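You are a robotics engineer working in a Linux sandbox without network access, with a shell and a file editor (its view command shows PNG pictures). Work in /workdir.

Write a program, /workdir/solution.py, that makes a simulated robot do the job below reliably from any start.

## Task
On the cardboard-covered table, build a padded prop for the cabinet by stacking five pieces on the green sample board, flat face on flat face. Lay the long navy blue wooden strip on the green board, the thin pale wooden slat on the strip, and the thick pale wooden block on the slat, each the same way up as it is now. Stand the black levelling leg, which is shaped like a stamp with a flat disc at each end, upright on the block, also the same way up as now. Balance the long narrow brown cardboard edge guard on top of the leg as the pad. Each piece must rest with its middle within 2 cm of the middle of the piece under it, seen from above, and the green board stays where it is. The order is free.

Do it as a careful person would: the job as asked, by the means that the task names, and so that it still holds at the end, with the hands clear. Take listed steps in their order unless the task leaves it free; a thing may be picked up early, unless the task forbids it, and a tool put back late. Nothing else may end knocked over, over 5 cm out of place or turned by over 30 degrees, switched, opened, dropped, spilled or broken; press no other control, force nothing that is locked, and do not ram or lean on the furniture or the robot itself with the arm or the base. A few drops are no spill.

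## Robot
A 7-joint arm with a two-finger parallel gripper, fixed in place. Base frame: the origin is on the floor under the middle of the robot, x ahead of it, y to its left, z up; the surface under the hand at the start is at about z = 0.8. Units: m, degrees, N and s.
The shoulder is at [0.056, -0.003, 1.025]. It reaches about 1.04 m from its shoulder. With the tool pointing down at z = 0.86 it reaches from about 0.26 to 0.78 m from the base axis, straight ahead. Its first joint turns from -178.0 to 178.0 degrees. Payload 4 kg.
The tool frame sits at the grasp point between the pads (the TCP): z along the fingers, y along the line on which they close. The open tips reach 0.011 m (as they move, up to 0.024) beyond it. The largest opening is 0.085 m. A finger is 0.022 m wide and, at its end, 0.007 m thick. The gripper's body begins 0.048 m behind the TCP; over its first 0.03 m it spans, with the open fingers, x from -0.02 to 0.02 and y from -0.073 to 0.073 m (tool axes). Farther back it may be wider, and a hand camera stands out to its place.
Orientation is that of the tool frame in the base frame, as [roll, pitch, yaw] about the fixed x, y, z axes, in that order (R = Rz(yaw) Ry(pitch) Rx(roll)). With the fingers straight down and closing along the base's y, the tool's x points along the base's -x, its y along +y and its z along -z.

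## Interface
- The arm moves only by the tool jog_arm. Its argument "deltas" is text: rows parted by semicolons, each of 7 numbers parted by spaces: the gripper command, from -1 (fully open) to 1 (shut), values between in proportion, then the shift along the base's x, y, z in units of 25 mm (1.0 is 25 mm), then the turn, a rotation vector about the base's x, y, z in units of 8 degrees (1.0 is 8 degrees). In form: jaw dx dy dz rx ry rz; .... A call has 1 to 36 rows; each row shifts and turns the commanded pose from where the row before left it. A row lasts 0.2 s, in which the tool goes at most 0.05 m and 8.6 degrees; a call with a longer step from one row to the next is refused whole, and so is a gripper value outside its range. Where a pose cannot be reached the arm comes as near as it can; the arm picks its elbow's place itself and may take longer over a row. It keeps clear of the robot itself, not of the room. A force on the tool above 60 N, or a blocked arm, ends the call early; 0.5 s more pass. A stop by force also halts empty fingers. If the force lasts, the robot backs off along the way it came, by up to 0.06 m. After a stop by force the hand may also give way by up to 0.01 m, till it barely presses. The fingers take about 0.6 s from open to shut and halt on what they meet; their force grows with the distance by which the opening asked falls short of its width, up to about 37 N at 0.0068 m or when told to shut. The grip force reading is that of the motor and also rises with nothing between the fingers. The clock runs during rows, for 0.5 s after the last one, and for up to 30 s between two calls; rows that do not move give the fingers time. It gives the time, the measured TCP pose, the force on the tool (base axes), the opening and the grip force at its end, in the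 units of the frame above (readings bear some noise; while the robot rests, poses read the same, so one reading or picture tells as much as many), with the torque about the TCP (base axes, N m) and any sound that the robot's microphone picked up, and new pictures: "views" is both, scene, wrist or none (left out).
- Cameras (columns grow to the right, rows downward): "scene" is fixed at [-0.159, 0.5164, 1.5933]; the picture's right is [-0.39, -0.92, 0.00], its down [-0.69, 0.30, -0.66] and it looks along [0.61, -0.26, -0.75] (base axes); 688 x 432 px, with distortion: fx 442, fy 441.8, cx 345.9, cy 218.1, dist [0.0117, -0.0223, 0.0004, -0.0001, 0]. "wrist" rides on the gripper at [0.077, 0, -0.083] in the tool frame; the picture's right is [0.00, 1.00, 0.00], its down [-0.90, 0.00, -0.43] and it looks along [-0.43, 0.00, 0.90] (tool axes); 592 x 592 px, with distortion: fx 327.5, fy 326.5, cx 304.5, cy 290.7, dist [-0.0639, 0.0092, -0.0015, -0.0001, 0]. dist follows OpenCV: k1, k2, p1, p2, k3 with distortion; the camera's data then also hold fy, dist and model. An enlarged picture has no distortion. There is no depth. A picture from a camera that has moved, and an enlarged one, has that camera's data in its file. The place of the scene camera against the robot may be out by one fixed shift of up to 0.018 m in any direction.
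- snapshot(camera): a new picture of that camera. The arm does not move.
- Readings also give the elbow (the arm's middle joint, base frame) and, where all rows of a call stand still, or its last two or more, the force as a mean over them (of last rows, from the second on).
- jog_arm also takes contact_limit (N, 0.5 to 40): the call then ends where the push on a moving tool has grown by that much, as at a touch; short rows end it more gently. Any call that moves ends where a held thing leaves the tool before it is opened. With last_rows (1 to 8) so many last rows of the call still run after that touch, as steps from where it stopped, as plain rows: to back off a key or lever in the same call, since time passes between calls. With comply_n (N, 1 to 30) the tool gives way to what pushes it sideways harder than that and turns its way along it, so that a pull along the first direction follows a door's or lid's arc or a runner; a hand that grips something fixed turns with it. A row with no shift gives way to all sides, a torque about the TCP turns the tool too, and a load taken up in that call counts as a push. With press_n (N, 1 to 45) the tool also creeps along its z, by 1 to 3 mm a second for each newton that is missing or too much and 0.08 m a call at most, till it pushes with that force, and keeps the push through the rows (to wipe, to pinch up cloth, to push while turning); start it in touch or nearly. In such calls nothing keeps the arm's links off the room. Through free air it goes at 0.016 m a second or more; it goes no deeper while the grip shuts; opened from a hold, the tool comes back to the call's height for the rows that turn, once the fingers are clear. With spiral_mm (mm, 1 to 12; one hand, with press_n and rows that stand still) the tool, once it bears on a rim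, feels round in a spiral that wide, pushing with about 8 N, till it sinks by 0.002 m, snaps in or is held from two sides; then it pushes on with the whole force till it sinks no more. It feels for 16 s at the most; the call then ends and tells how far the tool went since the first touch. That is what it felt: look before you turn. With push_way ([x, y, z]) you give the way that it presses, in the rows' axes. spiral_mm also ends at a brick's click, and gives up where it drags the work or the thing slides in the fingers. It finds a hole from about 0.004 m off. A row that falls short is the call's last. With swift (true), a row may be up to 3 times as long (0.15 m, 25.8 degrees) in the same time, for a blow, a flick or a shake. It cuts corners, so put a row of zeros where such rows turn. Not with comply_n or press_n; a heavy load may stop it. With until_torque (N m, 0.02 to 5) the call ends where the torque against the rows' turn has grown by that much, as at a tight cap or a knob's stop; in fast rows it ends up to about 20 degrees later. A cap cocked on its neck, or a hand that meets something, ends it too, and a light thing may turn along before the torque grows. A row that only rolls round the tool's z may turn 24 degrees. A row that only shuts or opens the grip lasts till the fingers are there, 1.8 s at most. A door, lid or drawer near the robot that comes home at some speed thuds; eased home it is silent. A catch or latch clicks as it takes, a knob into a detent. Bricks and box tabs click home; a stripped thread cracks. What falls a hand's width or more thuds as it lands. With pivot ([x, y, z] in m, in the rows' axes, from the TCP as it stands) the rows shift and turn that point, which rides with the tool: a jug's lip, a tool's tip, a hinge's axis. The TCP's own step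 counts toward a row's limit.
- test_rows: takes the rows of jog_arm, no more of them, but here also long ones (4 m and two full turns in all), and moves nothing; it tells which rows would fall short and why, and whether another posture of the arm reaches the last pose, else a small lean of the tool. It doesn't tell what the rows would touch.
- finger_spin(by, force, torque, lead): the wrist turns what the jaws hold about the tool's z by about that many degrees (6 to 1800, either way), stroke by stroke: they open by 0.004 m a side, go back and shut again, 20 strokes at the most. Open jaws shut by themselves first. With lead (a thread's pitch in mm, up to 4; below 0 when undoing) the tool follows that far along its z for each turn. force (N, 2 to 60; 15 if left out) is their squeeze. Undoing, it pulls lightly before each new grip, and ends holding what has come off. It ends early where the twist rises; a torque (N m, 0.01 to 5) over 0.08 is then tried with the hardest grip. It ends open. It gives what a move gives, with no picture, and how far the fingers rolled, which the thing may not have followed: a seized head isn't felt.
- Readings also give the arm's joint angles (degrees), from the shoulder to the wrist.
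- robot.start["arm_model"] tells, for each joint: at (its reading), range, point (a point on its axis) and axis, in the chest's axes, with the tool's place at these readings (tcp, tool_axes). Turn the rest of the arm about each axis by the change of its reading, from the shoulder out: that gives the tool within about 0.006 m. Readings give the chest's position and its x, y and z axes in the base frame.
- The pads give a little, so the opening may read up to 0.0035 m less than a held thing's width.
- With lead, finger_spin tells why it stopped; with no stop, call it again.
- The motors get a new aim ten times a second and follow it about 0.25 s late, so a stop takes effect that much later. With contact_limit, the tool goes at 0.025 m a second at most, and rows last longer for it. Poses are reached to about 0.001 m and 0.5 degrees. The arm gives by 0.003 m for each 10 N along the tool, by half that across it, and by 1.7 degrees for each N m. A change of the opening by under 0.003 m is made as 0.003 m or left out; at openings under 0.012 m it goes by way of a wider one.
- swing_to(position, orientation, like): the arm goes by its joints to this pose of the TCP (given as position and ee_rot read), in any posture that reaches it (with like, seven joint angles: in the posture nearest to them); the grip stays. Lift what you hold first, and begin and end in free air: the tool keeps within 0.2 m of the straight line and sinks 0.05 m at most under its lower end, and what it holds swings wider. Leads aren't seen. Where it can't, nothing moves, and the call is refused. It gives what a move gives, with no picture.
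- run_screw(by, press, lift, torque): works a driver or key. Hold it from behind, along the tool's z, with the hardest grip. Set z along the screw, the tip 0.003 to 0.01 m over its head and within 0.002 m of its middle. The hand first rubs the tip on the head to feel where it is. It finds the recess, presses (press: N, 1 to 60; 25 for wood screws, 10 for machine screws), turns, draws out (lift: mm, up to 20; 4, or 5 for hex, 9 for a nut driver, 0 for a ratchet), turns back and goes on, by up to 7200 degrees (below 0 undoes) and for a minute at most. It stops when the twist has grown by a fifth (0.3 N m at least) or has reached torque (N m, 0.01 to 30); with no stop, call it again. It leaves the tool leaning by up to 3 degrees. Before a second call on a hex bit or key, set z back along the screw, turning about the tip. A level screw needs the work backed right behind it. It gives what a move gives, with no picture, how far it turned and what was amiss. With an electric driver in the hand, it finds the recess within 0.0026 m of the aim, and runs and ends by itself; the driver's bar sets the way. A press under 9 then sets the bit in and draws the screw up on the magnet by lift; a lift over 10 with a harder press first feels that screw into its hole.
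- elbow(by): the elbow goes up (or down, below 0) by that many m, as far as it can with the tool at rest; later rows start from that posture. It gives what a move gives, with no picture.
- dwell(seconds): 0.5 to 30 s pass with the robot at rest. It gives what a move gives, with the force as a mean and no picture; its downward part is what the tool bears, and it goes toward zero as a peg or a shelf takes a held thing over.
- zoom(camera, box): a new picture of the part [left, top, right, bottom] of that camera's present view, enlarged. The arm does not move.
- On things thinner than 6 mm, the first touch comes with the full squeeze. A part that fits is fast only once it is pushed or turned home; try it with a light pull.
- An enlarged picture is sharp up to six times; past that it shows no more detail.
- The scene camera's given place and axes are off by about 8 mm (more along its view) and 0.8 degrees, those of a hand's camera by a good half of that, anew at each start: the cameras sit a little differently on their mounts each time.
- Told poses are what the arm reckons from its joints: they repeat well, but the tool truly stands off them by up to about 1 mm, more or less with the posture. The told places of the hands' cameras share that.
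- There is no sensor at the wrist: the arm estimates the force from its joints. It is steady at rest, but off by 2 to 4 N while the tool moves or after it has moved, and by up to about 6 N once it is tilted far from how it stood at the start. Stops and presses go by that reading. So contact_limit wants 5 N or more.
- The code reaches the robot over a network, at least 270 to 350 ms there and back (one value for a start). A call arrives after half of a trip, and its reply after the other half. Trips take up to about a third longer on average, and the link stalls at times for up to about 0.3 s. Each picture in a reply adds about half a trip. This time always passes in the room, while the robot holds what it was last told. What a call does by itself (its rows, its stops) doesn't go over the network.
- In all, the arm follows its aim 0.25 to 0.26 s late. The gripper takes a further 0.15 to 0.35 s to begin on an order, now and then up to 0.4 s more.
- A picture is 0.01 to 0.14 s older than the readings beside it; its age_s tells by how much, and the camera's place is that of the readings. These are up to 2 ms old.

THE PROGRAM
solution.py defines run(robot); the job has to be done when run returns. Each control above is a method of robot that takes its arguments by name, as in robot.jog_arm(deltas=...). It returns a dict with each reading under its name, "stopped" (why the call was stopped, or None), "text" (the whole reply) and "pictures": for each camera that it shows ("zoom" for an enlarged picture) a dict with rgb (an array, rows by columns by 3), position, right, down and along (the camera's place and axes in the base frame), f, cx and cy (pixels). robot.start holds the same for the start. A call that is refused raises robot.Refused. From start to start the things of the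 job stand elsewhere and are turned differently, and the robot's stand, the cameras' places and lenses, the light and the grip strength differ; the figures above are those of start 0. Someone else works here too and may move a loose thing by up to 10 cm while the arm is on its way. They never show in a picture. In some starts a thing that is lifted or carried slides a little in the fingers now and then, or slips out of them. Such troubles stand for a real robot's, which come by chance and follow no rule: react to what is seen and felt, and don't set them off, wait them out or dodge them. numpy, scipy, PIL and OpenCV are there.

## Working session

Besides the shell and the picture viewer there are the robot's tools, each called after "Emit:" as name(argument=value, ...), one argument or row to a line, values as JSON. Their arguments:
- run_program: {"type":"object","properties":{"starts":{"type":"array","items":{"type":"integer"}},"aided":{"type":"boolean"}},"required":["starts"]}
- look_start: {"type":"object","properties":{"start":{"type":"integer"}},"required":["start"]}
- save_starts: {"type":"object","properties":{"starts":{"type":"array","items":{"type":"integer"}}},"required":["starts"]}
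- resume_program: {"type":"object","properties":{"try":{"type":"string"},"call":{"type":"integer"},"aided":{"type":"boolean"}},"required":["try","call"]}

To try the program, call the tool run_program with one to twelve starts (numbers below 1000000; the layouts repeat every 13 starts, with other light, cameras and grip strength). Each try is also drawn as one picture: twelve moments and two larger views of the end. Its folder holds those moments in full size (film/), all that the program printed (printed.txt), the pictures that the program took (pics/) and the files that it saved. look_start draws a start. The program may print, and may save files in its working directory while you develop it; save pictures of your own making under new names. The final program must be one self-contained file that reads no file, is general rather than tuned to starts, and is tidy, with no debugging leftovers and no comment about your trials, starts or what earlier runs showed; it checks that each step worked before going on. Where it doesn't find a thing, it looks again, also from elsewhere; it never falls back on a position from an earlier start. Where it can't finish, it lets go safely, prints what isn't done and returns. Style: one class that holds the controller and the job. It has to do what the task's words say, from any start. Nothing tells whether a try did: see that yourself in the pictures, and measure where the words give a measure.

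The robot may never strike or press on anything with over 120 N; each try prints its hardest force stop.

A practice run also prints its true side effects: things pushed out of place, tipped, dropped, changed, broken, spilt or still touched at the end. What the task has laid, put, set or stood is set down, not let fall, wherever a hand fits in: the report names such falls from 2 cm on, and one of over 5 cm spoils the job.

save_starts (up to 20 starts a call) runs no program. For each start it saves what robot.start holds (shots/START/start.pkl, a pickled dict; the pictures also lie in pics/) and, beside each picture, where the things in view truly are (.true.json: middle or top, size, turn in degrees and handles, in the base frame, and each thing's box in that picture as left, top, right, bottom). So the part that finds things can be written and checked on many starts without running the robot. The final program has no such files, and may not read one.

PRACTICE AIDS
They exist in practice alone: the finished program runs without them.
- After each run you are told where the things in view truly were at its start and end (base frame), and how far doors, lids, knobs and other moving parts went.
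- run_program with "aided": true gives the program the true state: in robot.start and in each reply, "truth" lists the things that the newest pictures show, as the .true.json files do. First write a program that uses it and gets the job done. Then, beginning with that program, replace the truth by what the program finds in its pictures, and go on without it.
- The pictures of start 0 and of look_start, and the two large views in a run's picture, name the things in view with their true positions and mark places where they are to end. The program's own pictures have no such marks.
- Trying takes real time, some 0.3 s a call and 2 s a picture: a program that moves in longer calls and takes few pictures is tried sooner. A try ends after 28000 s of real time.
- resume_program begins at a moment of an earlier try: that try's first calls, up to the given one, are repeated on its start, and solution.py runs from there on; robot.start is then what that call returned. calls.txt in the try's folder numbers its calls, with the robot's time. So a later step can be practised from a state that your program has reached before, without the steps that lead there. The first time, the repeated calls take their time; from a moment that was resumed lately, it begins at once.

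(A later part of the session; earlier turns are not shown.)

```bash
cd /workdir && cat src/c_fit.py src/d_room.py src/e_arm.py; cat dbg_tail.py
```

```text
# ---------------------------------------------------------------- finding and measuring

EDGE_ROUNDING = 0.0004


def outline(name, frame, view, others):
    """Points on the piece's outline that the view shows, and their outward normals."""
    piece = PIECES[name]
    eye = to_inner(frame, view.camera[:3, 3])
    points, normals = [], []
    for part in piece.parts:
        facing = part.normals @ eye > part.offsets
        facing[piece.bare_faces] = False
        a, b, f, g = part.edges[facing[part.edges[:, 2]] != facing[part.edges[:, 3]]].T
        start, along = part.corners[a], part.corners[b] - part.corners[a]
        normal = unit(np.cross(along, start - eye))
        inward = part.middles[np.where(facing[f], f, g)] - start
        normal *= -np.sign((normal * inward).sum(1, keepdims=True))
        count = np.maximum(1, (np.linalg.norm(along, axis=1) / 0.004).astype(int))
        edge = np.repeat(np.arange(len(a)), count)
        share = (np.arange(len(edge)) - (np.cumsum(count) - count)[edge] + 0.5) / count[edge]
        point, normal = start[edge] + share[:, None] * along[edge], normal[edge]
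        rest = [p for p in piece.parts if p is not part]
        bare = np.isinf(first_hit(rest, eye, point + 0.002 * normal - eye))
        points.append(point[bare])
        normals.append(normal[bare])
    points, normals = to_outer(frame, np.vstack(points)), np.vstack(normals) @ frame[:3, :3].T
    shown = np.ones(len(points), bool)
    for side in (-0.002, 0.001):
        shown &= in_sight(view, points + side * normals, others)
    return points[shown], normals[shown]


def in_sight(view, points, others):
    """Which points lie in the picture, hidden neither by the hand nor by other pieces."""
    if not len(points):
        return np.zeros(0, bool)
    seen = sample(view.free, project(view, points)[None])[0] > 0.99
    nearest = 1 - 0.005 / np.linalg.norm(points - view.camera[:3, 3], axis=1)
    for name, frame in others.items():
        eye = to_inner(frame, view.camera[:3, 3])
        seen &= first_hit(PIECES[name].parts, eye, to_inner(frame, points) - eye) > nearest
    return seen


def find_edges(name, view, points, normals, reach):
    """For outline points: the distance out to the pictured edge (nan if there is none),
    and the size of a pixel there."""
    pixels = project(view, points)
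    across = (project(view, points + 0.001 * normals) - pixels) / 0.001
    scale = np.linalg.norm(across, axis=1)
    span = np.clip(reach * scale, 2.5, 45)
    steps = np.arange(-int(span.max()) - 5, int(span.max()) + 6)
    lines = pixels[:, None] + steps[:, None] * unit(across)[:, None]
    colour = sample(view.colour, lines)
    like = ndimage.uniform_filter1d(likeness(name, colour), 3, axis=1)
    rgb = np.exp(colour[..., :1] + np.concatenate([0 * colour[..., :1], colour[..., 1:]], -1))
    change = rgb[:, 2:] - rgb[:, :-2]
    slope = np.linalg.norm(change - 0.6 * change.mean(-1, keepdims=True), axis=-1)
    before, here, after = slope[:, 2:-4], slope[:, 3:-3], slope[:, 4:-2]
    contrast = here / rgb[:, 4:-4].mean(-1)
    steps = steps[4:-4]
    score = (contrast / (contrast + 0.08) * like[:, 1:-7] * (1 - 0.85 * like[:, 7:-1])
             * (1 - 0.5 * (steps / span[:, None]) ** 2)
             * ((here >= before) & (here > after) & (np.abs(steps) <= span[:, None])
                & (sample(view.free, lines)[:, 4:-4] > 0.99)))
    best = np.arange(len(points)), score.argmax(1)
    peak = 0.5 * (before - after)[best] / np.minimum((before - 2 * here + after)[best], -1e-6)
    offset = (steps[best[1]] + peak) / scale + EDGE_ROUNDING
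    return np.where(score[best] > 0.1, offset, np.nan), 1 / scale


def fit(name, guess, views, others, freedom, reach=0.014, axes=np.eye(3)):
    """Fits the piece's outline to the views.

    `freedom` is how far the pose may stray from the guess: three shifts (m) along `axes`
    and three turns (degrees) about them. In the result, `overall` is the share of the
    visible outline that lies on pictured edges, and `match` is that share in the level
    direction where it is least. `visible` and `support` count the outline points that
    could, and that do, pin the piece down in its worst direction.
    """
    spread = np.r_[freedom[:3], np.radians(freedom[3:])]
    prior = np.kron(np.eye(2), axes.T) / spread[:, None]
    frame = guess
    for span in (reach, reach, reach / 2, reach / 4, 0.002, 0.001):
        rows = []
        for view in views:
            points, normals = outline(name, frame, view, others)
            if len(points):
                offset, pixel = find_edges(name, view, points, normals, span)
                rows.append(np.c_[normals, np.cross(points - frame[:3, 3], normals), offset, pixel])
        if not rows:
            return SimpleNamespace(frame=guess, overall=0.0, match=0.0, support=0.0, visible=0.0)
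        rows = np.vstack(rows)
        found = np.isfinite(rows[:, 6])
        slopes, offset, noise = rows[found, :6], rows[found, 6], 0.0005 + 0.6 * rows[found, 7]
        strayed = np.r_[frame[:3, 3] - guess[:3, 3], rotation_vector(frame[:3, :3] @ guess[:3, :3].T)]
        step = np.zeros(6)
        for tolerance in (span, span / 2, span / 4, span / 8, 0):
            left = (offset - slopes @ step) / np.maximum(tolerance, 1.5 * noise)
            weight = 0.1 / noise ** 2 / (1 + left ** 2)
            step = np.linalg.solve(slopes.T * weight @ slopes + prior.T @ prior,
                                   slopes.T @ (weight * offset) - prior.T @ prior @ strayed)
        frame = pose(rotation(step[3:]) @ frame[:3, :3], frame[:3, 3] + step[:3])
    good = np.abs(offset - slopes @ step) < 2 * noise
    ways = np.array([direction(heading(frame[:3, 0]) + a) for a in range(0, 180, 30)])
    visible = ((rows[:, :3] @ ways.T) ** 2).sum(0)
    matched = ((slopes[good, :3] @ ways.T) ** 2).sum(0)
    return SimpleNamespace(frame=frame, overall=good.sum() / len(rows),
                           match=(matched / (visible + 0.5)).min(),
                           support=matched.min(), visible=visible.min())


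def candidates(name, views, axes, level, middle, radius, count=3):
    """Likely poses of a piece that rests at `level` with these axes, turned any way."""
    cell, piece = 0.004, PIECES[name]
    grid = np.stack(np.meshgrid(*[np.arange(-radius - 0.15, radius + 0.15, cell)] * 2,
                                indexing="ij"), -1) + middle[:2]
    half = int((max(piece.size) / 2 + 0.03) / cell)
    patch = np.stack(np.meshgrid(*[np.arange(-half, half + 1) * cell] * 2, indexing="ij"), -1)
    base = resting(name, axes, (0, 0), level)
    heights = [to_outer(base, part.corners).mean(0)[2] for part in piece.parts]
    heights = heights if np.ptp(heights) > 0.02 else [np.mean(heights)]
    slices = []
    for z in heights:
        total, seen = 0, 1e-6
        for view in views:
            pixels = project(view, np.dstack([grid, np.full(grid.shape[:2], z)]))
            free = sample(view.free, pixels)
            total = total + free * likeness(name, sample(view.colour, pixels))
            seen = seen + free
        slices.append((total / seen).astype(np.float32))
    yaws = [0] if len(heights) > 1 else np.arange(0, 360 if name == "leg" else 180, 6)
    scores = np.zeros((len(yaws), *grid.shape[:2]), np.float32)
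    for score, yaw in zip(scores, yaws):
        frame = pose(turn("z", yaw)) @ base
        for z, picture in zip(heights, slices):
            inside = distance_to(piece.parts, to_inner(
                frame, np.dstack([patch, np.full(patch.shape[:2], z)]))) < 0
            away = ndimage.distance_transform_edt(~inside) * cell
            ring = (away > 0.006) & (away < 0.022)
            score += cv2.filter2D(picture, -1, inside / inside.sum() - ring / ring.sum())
    best = scores.max(0) / len(heights) * (np.linalg.norm(grid - middle[:2], axis=2) < radius)
    found = []
    while len(found) < count and best.max() > 0.25:
        i = np.unravel_index(best.argmax(), best.shape)
        yaw = yaws[scores[:, i[0], i[1]].argmax()]
        found.append(resting(name, turn("z", yaw) @ axes, grid[i], level))
        best[np.linalg.norm(grid - grid[i], axis=2) < 0.03] = 0
    return found


# ---------------------------------------------------------------- the room

def map_room(views, level, pieces):
    """Distance from the other things on the table, and from marks and steps in its cover.

    A cell is empty if some view sees flat cardboard, tape or floor through it. What is
    left counts where it rises from the table, with a little room for overhanging flaps.
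    """
    cell, shape = 0.01, (140, 140, 32)
    places = np.vstack([to_outer(frame, PIECES[name].points) for name, frame in pieces.items()])
    origin = np.r_[places.mean(0)[:2] - 0.7, level + cell]
    cells = np.moveaxis(np.indices(shape), 0, -1) * cell + origin
    empty, filled, marked = (np.zeros(shape, bool) for _ in range(3))
    for view in views:
        light, red, blue = cv2.split(view.colour)
        cardboard = (light > -0.65) & (np.abs(red - 0.01) < 0.07) & (np.abs(blue + 0.02) < 0.085)
        tape = (light > -0.95) & (red < -0.3) & (blue > 0.2)
        floor = (light > -0.4) & (blue > -0.12)
        patches, _ = ndimage.label(ndimage.binary_opening(cardboard | tape | floor))
        flat = (patches > 0) & (np.bincount(patches.ravel()) > 800)[patches]
        known = view.free.copy()
        for name, frame in pieces.items():
            known *= 1 - covered(view, PIECES[name].parts, frame, 3)
        pixels = project(view, cells.reshape(shape[0], -1, 3))
        for verdict, mask in ((empty, flat), (filled, ~flat),
                              (marked, ndimage.binary_dilation(~flat, iterations=2))):
            verdict |= (sample(known * mask, pixels) > 0.9).reshape(shape)
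    rising = np.logical_and.accumulate(~empty, axis=2) & filled[:, :, :1]
    rising &= rising[:, :, 1:2] & (np.linalg.norm(cells[..., :2], axis=-1) > 0.33)
    rising = ndimage.binary_opening(rising, np.ones((2, 2, 1)))
    flaps = ndimage.binary_dilation(rising & rising[:, :, 4:5], np.ones((3, 3, 1)))
    solid = rising | (flaps & filled & ~empty)
    return SimpleNamespace(
        origin=origin, cell=cell, area=cv2.convexHull(places[:, :2].astype(np.float32)),
        distance=(ndimage.distance_transform_edt(~solid) - 0.5) * cell,
        plain=ndimage.distance_transform_edt(~marked[:, :, 0]) * cell)


def room_distance(room, points):
    cells = (points - room.origin) / room.cell
    above = np.maximum(cells[:, 2] - room.distance.shape[2] + 1, 0) * room.cell
    return ndimage.map_coordinates(room.distance, cells.T, order=1, mode="nearest") + above


# ---------------------------------------------------------------- the arm

def make_arm(start):
    model = start["arm_model"]
    chest = pose(np.array(start["chest axes"]).T, start["chest position"])
    return SimpleNamespace(
        at=np.radians(model["at"]), limits=np.radians(model["range"]),
        pivots=to_outer(chest, np.array(model["point"])),
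        axes=unit(np.array(model["axis"])) @ chest[:3, :3].T,
        tool=chest @ pose(np.array(model["tool_axes"]).T, model["tcp"]))


def forward(arm, joints):
    """The tool's pose, and each joint's pivot and axis."""
    turned, shift = np.eye(3), np.zeros(3)
    pivots, axes = np.empty((7, 3)), np.empty((7, 3))
    for i in range(7):
        pivots[i], axes[i] = turned @ arm.pivots[i] + shift, turned @ arm.axes[i]
        turned = turned @ rotation(arm.axes[i] * (joints[i] - arm.at[i]))
        shift = pivots[i] - turned @ arm.pivots[i]
    return pose(turned, shift) @ arm.tool, pivots, axes


def solve(arm, joints, tool, rounds, hold_swivel=False):
    """Joint angles that reach the pose by the least motion, or None."""
    for _ in range(rounds):
        now, pivots, axes = forward(arm, joints)
        miss = np.r_[(tool - now)[:3, 3], 0.3 * cv2.Rodrigues(tool[:3, :3] @ now[:3, :3].T)[0][:, 0]]
        if np.linalg.norm(miss) < 0.001:
            return joints
        slopes = np.c_[np.cross(axes, now[:3, 3] - pivots), 0.3 * axes].T
        slopes[:, 2] *= not hold_swivel
        step = slopes.T @ np.linalg.solve(slopes @ slopes.T + 1e-4 * np.eye(6), miss)
        joints = joints + step * min(1, 0.3 / np.abs(step).max())
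    return None


def slack(arm, joints):
    """Degrees to the nearest joint limit, or to a straight elbow or wrist."""
    room = np.r_[joints - arm.limits[:, 0], arm.limits[:, 1] - joints]
    return np.degrees(min(room.min(), joints[3] - 0.2, abs(joints[5]) + 0.1))


def posture(arm, tool):
    """Joint angles for a pose with the elbow up and the forearm little twisted, or None."""
    bearing = heading(backed(tool, 0.3)[:3, 3] - arm.pivots[0])
    roll = wrap(heading(tool[:3, 1]) + 90 - bearing)
    options = []
    for bend in (60, -40):
        joints = solve(arm, np.radians([bearing, 15, 0, 95, 0, bend, roll]), tool, 40, True)
        if joints is not None:
            joints = np.radians(wrap(np.degrees(joints)))
            if slack(arm, joints) > 3:
                options.append(joints)
    return min(options, key=lambda joints: abs(joints[4]), default=None)



# ======== development logging only ========
np.set_printoptions(suppress=True)
import json as _json, time as _time, traceback as _tb, builtins as _b
_NAMES={'board':'sage finish sample','strip':'filler offcut','slat':'face frame rail','block':'corner block','leg':'levelling leg','guard':'cardboard edge guard'}
class _Spy:
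    def __init__(s,r):
        s.r=r; s.start=r.start; s.Refused=r.Refused; s.log=[]; s.T={}; s.f=open('trace.txt','w'); s.note(r.start,'start',{})
    def w(s,*a): _b.print(*a,file=s.f,flush=True)
    def note(s,r,tag,k):
        for t in r.get('truth',[]): s.T[t['name']]=t
        s.log.append({a:v for a,v in r.items() if a not in('pictures','arm_model')}|{'tag':tag,'n':len(s.log),'cams':list(r.get('pictures',{}))})
        s.w(len(s.log)-1,tag,r['time'],r['position'],r['ee_rot'],'J',[round(x) for x in r['joint angles']],'F',r['ft_force'],r['grip_width'],r['grasp_force'],r['stopped'] or '',*[l for l in r['text'].split('\n') if any(w in l for w in('reach','heard'))],'PIC' if r.get('pictures') else '')
    def __getattr__(s,name):
        def call(**k):
            tag='/'.join(f.name for f in _tb.extract_stack()[:-1] if f.name in dir(PropBuilder) and f.name not in('run','build','transfer','jog'))
            try: r=getattr(s.r,name)(**k)
            except s.Refused as e: s.w('REFUSED',tag,e); raise
            s.note(r,tag,k); return r
        return call
def run(robot):
    global fit,print
    spy=_Spy(robot); j=PropBuilder(spy); f0=fit; t0=_time.time()
    def print(*a): _b.print(len(spy.log)-1,*a); spy.w('PRINT',*a)
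    def fit(name,guess,views,*a,**k):
        r=f0(name,guess,views,*a,**k); t=spy.T.get(_NAMES[name]); p=r.frame[:3,3]
        spy.w(f'      fit {name} v{len(views)} m{r.match:.2f}/{r.overall:.2f} s{r.support:.0f}/{r.visible:.0f} at',p.round(4),'tilt %.1f'%np.degrees(np.arccos(min(1,r.frame[2,2]))),'moved',((p-guess[:3,3])*1000).round(1),*(('err',((p-t['centre'])*1000).round(1),t['tilt']) if t else ()))
        return r
    c0=j.choose_step
    def choose(n):
        m,p=c0(n)
        if p:
            a=j.at[m]@p.pick.grip; b=p.target@p.pick.grip
            f=lambda t:f'r{j.bearing_of(t[:3,3])[1]:.2f} yaw{wrap(heading(t[:3,1])+90-j.bearing_of(t[:3,3])[0]):.0f} lean{np.degrees(np.arcsin(t[2,0])):.0f}'
            spy.w(f'PLAN {n}: {m}({f(a)} > {f(b)} z{bottom(m,p.target):.3f} up{p.height-max(a[2,3],b[2,3]):.2f} c{p.pick.cost:.1f}/{p.cost:.1f})')
            if m!=n: _b.print('park',m)
        return m,p
    j.choose_step=choose
    try: j.run()
    finally:
        fit=f0; _json.dump(spy.log,open('log.json','w'))
        import pickle; pickle.dump((j.mount,j.level,j.tint,j.at),open('cal.pkl','wb'))
        _b.print('calls',len(spy.log),'real',round(_time.time()-t0),'gaps',[round(gap(j.at[a],j.at[b])*1000) for a,b in zip(ORDER,ORDER[1:]) if a in j.at and b in j.at])
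```

```bash
cd /workdir && cat runs/009_start5/printed.txt; sed -n '/PLAN leg/,$p' runs/009_start5/trace.txt | cut -c1-230; ls runs/009_start5 runs/009_start5/pics
```

```text
67 Looking again: the block is not where it was.
81 Putting back: something is in the way under the leg.
90 Stopping: the arm fell short of its aim.
90 Not done: the leg is not on the block; the guard is not on the leg.
calls 91 real 836 gaps [1, 2, 1]
PLAN leg: leg(r0.78 yaw-3 lean66 > r0.40 yaw-71 lean66 z0.912 up0.03 c0.0/0.5)
58 pick/swing/rise 174.0 [0.3262, 0.3034, 1.1397] [-180.0, 0.4, -65.3] J [49, 12, 1, 76, -1, 92, -113] F [-0.6, 2.3, 0.7] 0.0699 0.1  
59 pick/swing 181.8 [0.4345, 0.4029, 1.1301] [-179.2, -65.9, 43.2] J [58, 2, 8, 125, -22, -14, 18] F [-0.5, -2.4, 0.6] 0.0703 0.0  
60 pick/set_opening 183.7 [0.4344, 0.4029, 1.1302] [179.6, -65.9, 44.3] J [58, 2, 8, 125, -23, -14, 20] F [-0.2, -2.1, 0.4] 0.0851 0.0  
61 pick/move 186.7 [0.5241, 0.5069, 0.9141] [-179.3, -66.3, 43.3] J [51, 43, 2, 115, -6, -45, 1] F [-0.7, -2.9, 0.8] 0.0851 0.0  PIC
      fit leg v1 m0.96/0.99 s22/22 at [0.5919 0.5732 0.8557] tilt 0.2 moved [-2.2 -1.  -0.1] err [-1.1 -0.8  0.7] 0
62 pick/move 188.4 [0.5491, 0.5307, 0.8993] [179.5, -66.4, 44.4] J [51, 47, 3, 108, -6, -42, 1] F [-0.8, -3.2, 0.7] 0.0851 0.1  PIC
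      fit leg v1 m0.93/0.96 s24/25 at [0.5918 0.5734 0.8557] tilt 0.3 moved [-0.1  0.2  0.1] err [-1.2 -0.6  0.7] 0
63 pick/move 189.9 [0.5482, 0.5313, 0.8986] [179.5, -66.4, 44.4] J [51, 47, 3, 108, -7, -42, 1] F [-0.2, -3.1, 1.2] 0.0851 0.1  
64 pick 194.2 [0.5881, 0.57, 0.874] [-178.4, -66.1, 42.9] J [50, 54, 2, 97, -5, -37, 0] F [0.5, -2.1, 0.7] 0.0851 0.1  
65 pick/set_opening 196.6 [0.588, 0.5699, 0.874] [-178.6, -66.1, 43.0] J [50, 54, 2, 97, -5, -37, 0] F [0.1, -2.0, 1.0] 0.0361 27.6  PIC
      fit leg v1 m0.96/1.00 s11/11 at [0.5916 0.5738 0.8552] tilt 0.1 moved [ 0.   0.2 -0.5] err [-0.4 -1.2  0.2] 0
66 carry/move 199.1 [0.5876, 0.5695, 1.0116] [-178.5, -66.2, 43.0] J [51, 39, 3, 94, -7, -19, 3] F [0.5, -2.6, 0.7] 0.035 25.7  
67 carry/move 204.1 [0.3345, 0.3196, 1.0103] [-179.3, -66.0, -18.8] J [91, 31, 2, 112, -118, -80, 36] F [-0.4, -1.8, -2.2] 0.035 25.2  PIC
      fit leg v1 m0.09/0.27 s1/10 at [0.3391 0.3183 0.9917] tilt 0.3 moved [-0.5  0.2  0.2] err [13.1 -3.7 13.7] 24
      fit leg v1 m0.01/0.12 s0/7 at [0.332  0.3205 1.0115] tilt 6.8 moved [-7.6  2.4 19.9] err [ 6.  -1.5 33.5] 24
      fit block v1 m0.00/0.00 s0/9 at [0.3256 0.3042 0.8815] tilt 0.1 moved [0. 0. 0.] err [-0.4 -0.8  1.5] 0
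PRINT Looking again: the block is not where it was.
68 withdraw/move 205.6 [0.3348, 0.3198, 1.0112] [-179.3, -66.0, -18.9] J [91, 31, 2, 112, -118, -80, 36] F [-1.1, -1.8, -2.6] 0.035 25.3  
69 withdraw/move 209.5 [0.5885, 0.5696, 1.0108] [-179.1, -66.3, 43.4] J [42, 40, -11, 94, -22, -22, 25] F [-0.1, -2.7, 0.3] 0.035 24.8  
70 withdraw/set_down/move 211.5 [0.5879, 0.5693, 0.8991] [-177.9, -66.7, 42.3] J [39, 53, -15, 97, -14, -37, 20] F [-0.8, -2.8, -0.2] 0.035 24.9  
71 withdraw/set_down 213.3 [0.5878, 0.5697, 0.8973] [-179.2, -66.7, 43.5] J [39, 53, -15, 97, -14, -37, 20] F [-0.9, -2.3, 1.8] 0.035 25.0 stopped in row 5: the force on the tool changed by as much as was asked; the commanded pose
72 withdraw/set_down/move 214.6 [0.5874, 0.5696, 0.9051] [-179.1, -66.8, 43.4] J [39, 52, -15, 97, -14, -36, 20] F [0.0, -2.8, -0.2] 0.035 25.3  PIC
      fit leg v1 m0.28/0.59 s1/3 at [0.5821 0.5648 0.8795] tilt 2.6 moved [-9.1 -8.9 -6.9] err [1.1 0.8 6.5] 24
      fit leg v1 m0.28/0.59 s1/3 at [0.582  0.5647 0.8793] tilt 2.7 moved [-9.2 -8.9 -7.1] err [1.  0.7 6.3] 24
73 withdraw/set_down/move 216.2 [0.5882, 0.5691, 0.8997] [-179.1, -66.2, 43.4] J [39, 52, -15, 97, -14, -36, 20] F [-0.9, -2.1, 0.8] 0.035 25.2  
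74 withdraw/set_down 218.0 [0.5882, 0.5695, 0.8974] [-179.1, -66.4, 43.4] J [39, 53, -15, 97, -14, -36, 20] F [-0.9, -2.6, 1.7] 0.035 25.2 stopped in row 5: the force on the tool changed by as much as was asked; the commanded pose
75 withdraw/set_down/move 219.3 [0.5881, 0.5692, 0.9053] [-178.5, -66.4, 43.1] J [39, 52, -15, 97, -14, -36, 20] F [0.0, -3.4, -0.1] 0.035 25.3  PIC
      fit leg v1 m0.60/0.74 s2/3 at [0.5843 0.5659 0.8786] tilt 3.1 moved [-7.4 -7.3 -7.9] err [2.3 2.9 5.6] 24
76 withdraw/set_down/move 220.8 [0.5972, 0.5774, 0.9057] [-178.3, -63.5, 42.9] J [40, 51, -13, 93, -17, -28, 22] F [0.3, -2.2, 0.9] 0.035 25.6  
77 withdraw/set_down 223.3 [0.5963, 0.5777, 0.8975] [-179.4, -63.9, 43.8] J [40, 52, -13, 93, -16, -30, 21] F [0.5, -1.0, 1.9] 0.035 25.5 stopped in row 8: the force on the tool changed by as much as was asked; the commanded pose 
78 withdraw/set_down/move 224.6 [0.596, 0.5776, 0.9057] [-179.4, -63.4, 43.9] J [41, 51, -12, 93, -17, -28, 22] F [-0.4, -2.1, -0.5] 0.035 25.4  PIC
      fit leg v1 m0.39/0.67 s1/2 at [0.5899 0.5717 0.8804] tilt 0.7 moved [-1.4 -1.5  1. ] err [0.9 1.7 6.4] 27
      fit leg v1 m0.39/0.67 s1/2 at [0.5899 0.5717 0.8805] tilt 0.7 moved [-1.4 -1.5  1.2] err [0.9 1.7 6.5] 27
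79 withdraw/set_down/move 226.1 [0.597, 0.5776, 0.9051] [-178.6, -63.8, 42.8] J [41, 51, -13, 93, -17, -29, 21] F [-0.5, -2.5, 0.8] 0.035 24.7  
80 withdraw/set_down 228.3 [0.5971, 0.5779, 0.8976] [-178.7, -63.5, 42.9] J [41, 52, -13, 93, -17, -30, 21] F [-0.4, -2.2, 2.7] 0.035 25.1 stopped in row 7: the force on the tool changed by as much as was asked; the commanded pose
81 withdraw/set_down/move 229.6 [0.5964, 0.5778, 0.9053] [-178.6, -63.5, 42.8] J [41, 51, -12, 93, -17, -28, 21] F [0.1, -2.5, -0.5] 0.035 25.2  PIC
      fit leg v1 m0.38/0.64 s1/3 at [0.5899 0.5719 0.8799] tilt 0.5 moved [-1.7 -1.7  0.9] err [0.9 0.9 5.9] 27
      fit leg v1 m0.29/0.59 s1/3 at [0.5898 0.5718 0.88  ] tilt 0.6 moved [-1.8 -1.8  1.1] err [0.8 0.8 6. ] 27
PRINT Putting back: something is in the way under the leg.
82 withdraw 232.2 [0.5963, 0.5771, 0.8975] [-178.6, -63.5, 42.8] J [41, 52, -13, 93, -17, -30, 21] F [-0.9, -2.4, 1.9] 0.035 25.1 stopped in row 8: the force on the tool changed by as much as was asked; the commanded pose now lies
83 withdraw/let_go/set_opening 234.1 [0.5959, 0.5772, 0.8978] [-178.6, -63.4, 43.1] J [40, 52, -13, 93, -16, -29, 21] F [-0.4, -1.6, 0.9] 0.0847 0.0  
84 withdraw 236.6 [0.5512, 0.5336, 0.9284] [-178.6, -63.4, 43.1] J [39, 44, -14, 106, -16, -34, 19] F [-0.3, -1.9, 1.2] 0.0847 0.1  
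85 take_stock/tour/swing/rise 239.7 [0.4319, 0.4051, 1.1303] [-178.6, -63.4, 43.1] J [42, 2, -8, 122, -33, -9, 30] F [0.0, -2.6, 1.3] 0.0847 0.0  
REFUSED take_stock/tour/swing it found no way there; nothing moved
86 take_stock/tour/swing/move 247.1 [0.1912, 0.3457, 1.1902] [179.8, -13.1, 49.5] J [4, 24, -104, 81, -145, -97, 127] F [0.6, 1.4, 1.3] 0.0847 0.1  
87 take_stock/tour 248.6 [0.1899, 0.3457, 1.1893] [179.8, -13.1, 49.5] J [4, 24, -105, 81, -145, -96, 127] F [0.0, 1.1, 1.9] 0.0847 0.1  PIC
88 take_stock/tour 251.0 [0.3019, 0.2807, 1.1902] [-179.7, -12.7, 49.4] J [-13, 34, -114, 81, -139, -101, 139] F [-0.9, 1.1, 0.6] 0.0847 0.1  PIC
89 take_stock/tour 253.5 [0.3828, 0.1808, 1.1901] [180.0, -12.9, 49.1] J [-28, 42, -123, 81, -133, -107, 150] F [-0.8, 1.0, 1.4] 0.0847 0.0  PIC
      fit block v3 m0.87/0.88 s72/79 at [0.3259 0.3053 0.8812] tilt 0.1 moved [ 0.2  1.1 -0.3] err [-0.1  0.3  1.2] 0
      fit slat v3 m0.96/0.98 s70/70 at [0.3258 0.3064 0.8421] tilt 0.1 moved [ 0.7  0.9 -0.1] err [0.8 0.4 2.1] 90
      fit strip v3 m0.52/0.67 s106/108 at [0.3266 0.3054 0.8222] tilt 0.0 moved [ 1.3  0.5 -0.2] err [0.6 0.4 1.2] 0
      fit guard v3 m0.94/1.00 s41/43 at [0.4357 0.4707 0.8134] tilt 0.1 moved [0.3 0.  0.1] err [0.7 0.7 0.4] 0
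      fit board v3 m0.38/0.39 s7/18 at [0.327  0.3021 0.806 ] tilt 0.1 moved [ 2.5 -2.4  0.1] err [ 1.   0.1 -0. ] 0
      fit leg v3 m0.15/0.27 s5/34 at [-0.0834  0.1505  0.8545] tilt 0.0 moved [6.6 3.  0.1] err [-683.4 -394.5   -0.5] 0
      fit leg v3 m0.26/0.32 s7/23 at [ 0.3184 -0.1417  0.8548] tilt 0.0 moved [4.4 6.8 0.3] err [-281.6 -686.7   -0.2] 0
      fit leg v3 m0.19/0.30 s7/34 at [-0.0551  0.1654  0.8545] tilt 0.0 moved [7.  1.8 0.1] err [-655.1 -379.6   -0.5] 0
      fit leg v3 m0.19/0.32 s7/36 at [-0.0821  0.15    0.837 ] tilt 93.6 moved [ 3.9 -1.6  0.4] err [-682.1 -395.   -18. ] 0
      fit leg v3 m0.20/0.31 s7/35 at [ 0.3077 -0.1472  0.8366] tilt 93.6 moved [-6.3 -2.7 -0.1] err [-292.3 -692.2  -18.4] 0
      fit leg v3 m0.19/0.34 s7/39 at [-0.061   0.1603  0.8366] tilt 93.6 moved [-3.  -7.3 -0.1] err [-661.  -384.7  -18.4] 0
      fit leg v3 m0.14/0.25 s5/33 at [-0.0844  0.1507  0.8602] tilt 1.4 moved [5.6 3.1 5.7] err [-684.4 -394.3    5.2] 0
      fit leg v3 m0.19/0.39 s6/23 at [ 0.3334 -0.1246  0.8702] tilt 4.8 moved [19.4 23.8 15.8] err [-266.6 -669.6   15.2] 0
      fit leg v3 m0.18/0.27 s6/34 at [-0.0767  0.1569  0.8326] tilt 3.5 moved [-14.7  -6.7 -21.9] err [-676.7 -388.1  -22.4] 0
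      fit leg v3 m0.22/0.34 s8/38 at [-0.0805  0.1511  0.8397] tilt 92.8 moved [ 5.6 -0.4  3.1] err [-680.5 -393.9  -15.3] 0
      fit leg v3 m0.25/0.35 s9/34 at [ 0.3088 -0.1453  0.8348] tilt 98.2 moved [-5.2 -0.8 -1.8] err [-291.2 -690.3  -20.2] 0
      fit leg v3 m0.14/0.32 s5/36 at [-0.0621  0.1592  0.8392] tilt 86.8 moved [-4.1 -8.4  2.6] err [-662.1 -385.8  -15.8] 0
      fit leg v3 m0.15/0.27 s5/34 at [-0.0834  0.1505  0.8545] tilt 0.0 moved [6.6 3.  0.1] err [-683.4 -394.5   -0.5] 0
      fit leg v3 m0.26/0.32 s7/23 at [ 0.3184 -0.1417  0.8548] tilt 0.0 moved [4.4 6.8 0.3] err [-281.6 -686.7   -0.2] 0
      fit leg v3 m0.19/0.30 s7/34 at [-0.0551  0.1654  0.8545] tilt 0.0 moved [7.  1.8 0.1] err [-655.1 -379.6   -0.5] 0
      fit leg v3 m0.19/0.32 s7/36 at [-0.0821  0.15    0.837 ] tilt 93.6 moved [ 3.9 -1.6  0.4] err [-682.1 -395.   -18. ] 0
      fit leg v3 m0.20/0.31 s7/35 at [ 0.3077 -0.1472  0.8366] tilt 93.6 moved [-6.3 -2.7 -0.1] err [-292.3 -692.2  -18.4] 0
      fit leg v3 m0.19/0.34 s7/39 at [-0.061   0.1603  0.8366] tilt 93.6 moved [-3.  -7.3 -0.1] err [-661.  -384.7  -18.4] 0
      fit leg v3 m0.14/0.25 s5/33 at [-0.0844  0.1507  0.8602] tilt 1.4 moved [5.6 3.1 5.7] err [-684.4 -394.3    5.2] 0
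      fit leg v3 m0.19/0.39 s6/23 at [ 0.3334 -0.1246  0.8702] tilt 4.8 moved [19.4 23.8 15.8] err [-266.6 -669.6   15.2] 0
      fit leg v3 m0.18/0.27 s6/34 at [-0.0767  0.1569  0.8326] tilt 3.5 moved [-14.7  -6.7 -21.9] err [-676.7 -388.1  -22.4] 0
      fit leg v3 m0.22/0.34 s8/38 at [-0.0805  0.1511  0.8397] tilt 92.8 moved [ 5.6 -0.4  3.1] err [-680.5 -393.9  -15.3] 0
      fit leg v3 m0.25/0.35 s9/34 at [ 0.3088 -0.1453  0.8348] tilt 98.2 moved [-5.2 -0.8 -1.8] err [-291.2 -690.3  -20.2] 0
      fit leg v3 m0.14/0.32 s5/36 at [-0.0621  0.1592  0.8392] tilt 86.8 moved [-4.1 -8.4  2.6] err [-662.1 -385.8  -15.8] 0
REFUSED take_stock/sweep/tour/swing it found no way there; nothing moved
90 take_stock/sweep/tour/swing/move 260.0 [0.376, 0.2093, 1.1858] [175.2, -9.5, 85.9] J [-13, 50, -128, 78, -125, -117, 176] F [-0.6, 0.8, 0.6] 0.0847 0.0  out of reach, approached as far as the arm can: row 11 (row 11: joint 6, 7
PRINT Stopping: the arm fell short of its aim.
PRINT Not done: the leg is not on the block; the guard is not on the leg.
runs/009_start5:
cal.pkl
calls.txt
film
film.png
log.json
pics
printed.txt
solution.py
trace.txt

runs/009_start5/pics:
000_scene.json
000_scene.png
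000_wrist.json
000_wrist.png
003_wrist.json
003_wrist.png
005_wrist.json
005_wrist.png
006_wrist.json
006_wrist.png
008_wrist.json
008_wrist.png
009_wrist.json
009_wrist.png
011_wrist.json
011_wrist.png
015_wrist.json
015_wrist.png
016_wrist.json
016_wrist.png
017_wrist.json
017_wrist.png
019_wrist.json
019_wrist.png
020_wrist.json
020_wrist.png
022_wrist.json
022_wrist.png
027_wrist.json
027_wrist.png
028_wrist.json
028_wrist.png
032_wrist.json
032_wrist.png
035_wrist.json
035_wrist.png
037_wrist.json
037_wrist.png
042_wrist.json
042_wrist.png
047_wrist.json
047_wrist.png
049_wrist.json
049_wrist.png
053_wrist.json
053_wrist.png
055_wrist.json
055_wrist.png
061_wrist.json
061_wrist.png
066_wrist.json
066_wrist.png
067_wrist.json
067_wrist.png
071_wrist.json
071_wrist.png
073_wrist.json
073_wrist.png
078_wrist.json
078_wrist.png
084_wrist.json
084_wrist.png
085_wrist.json
085_wrist.png
089_wrist.json
089_wrist.png
091_wrist.json
091_wrist.png
097_wrist.json
097_wrist.png
101_wrist.json
101_wrist.png
104_wrist.json
104_wrist.png
107_wrist.json
107_wrist.png
116_wrist.json
116_wrist.png
117_wrist.json
117_wrist.png
118_wrist.json
118_wrist.png
```

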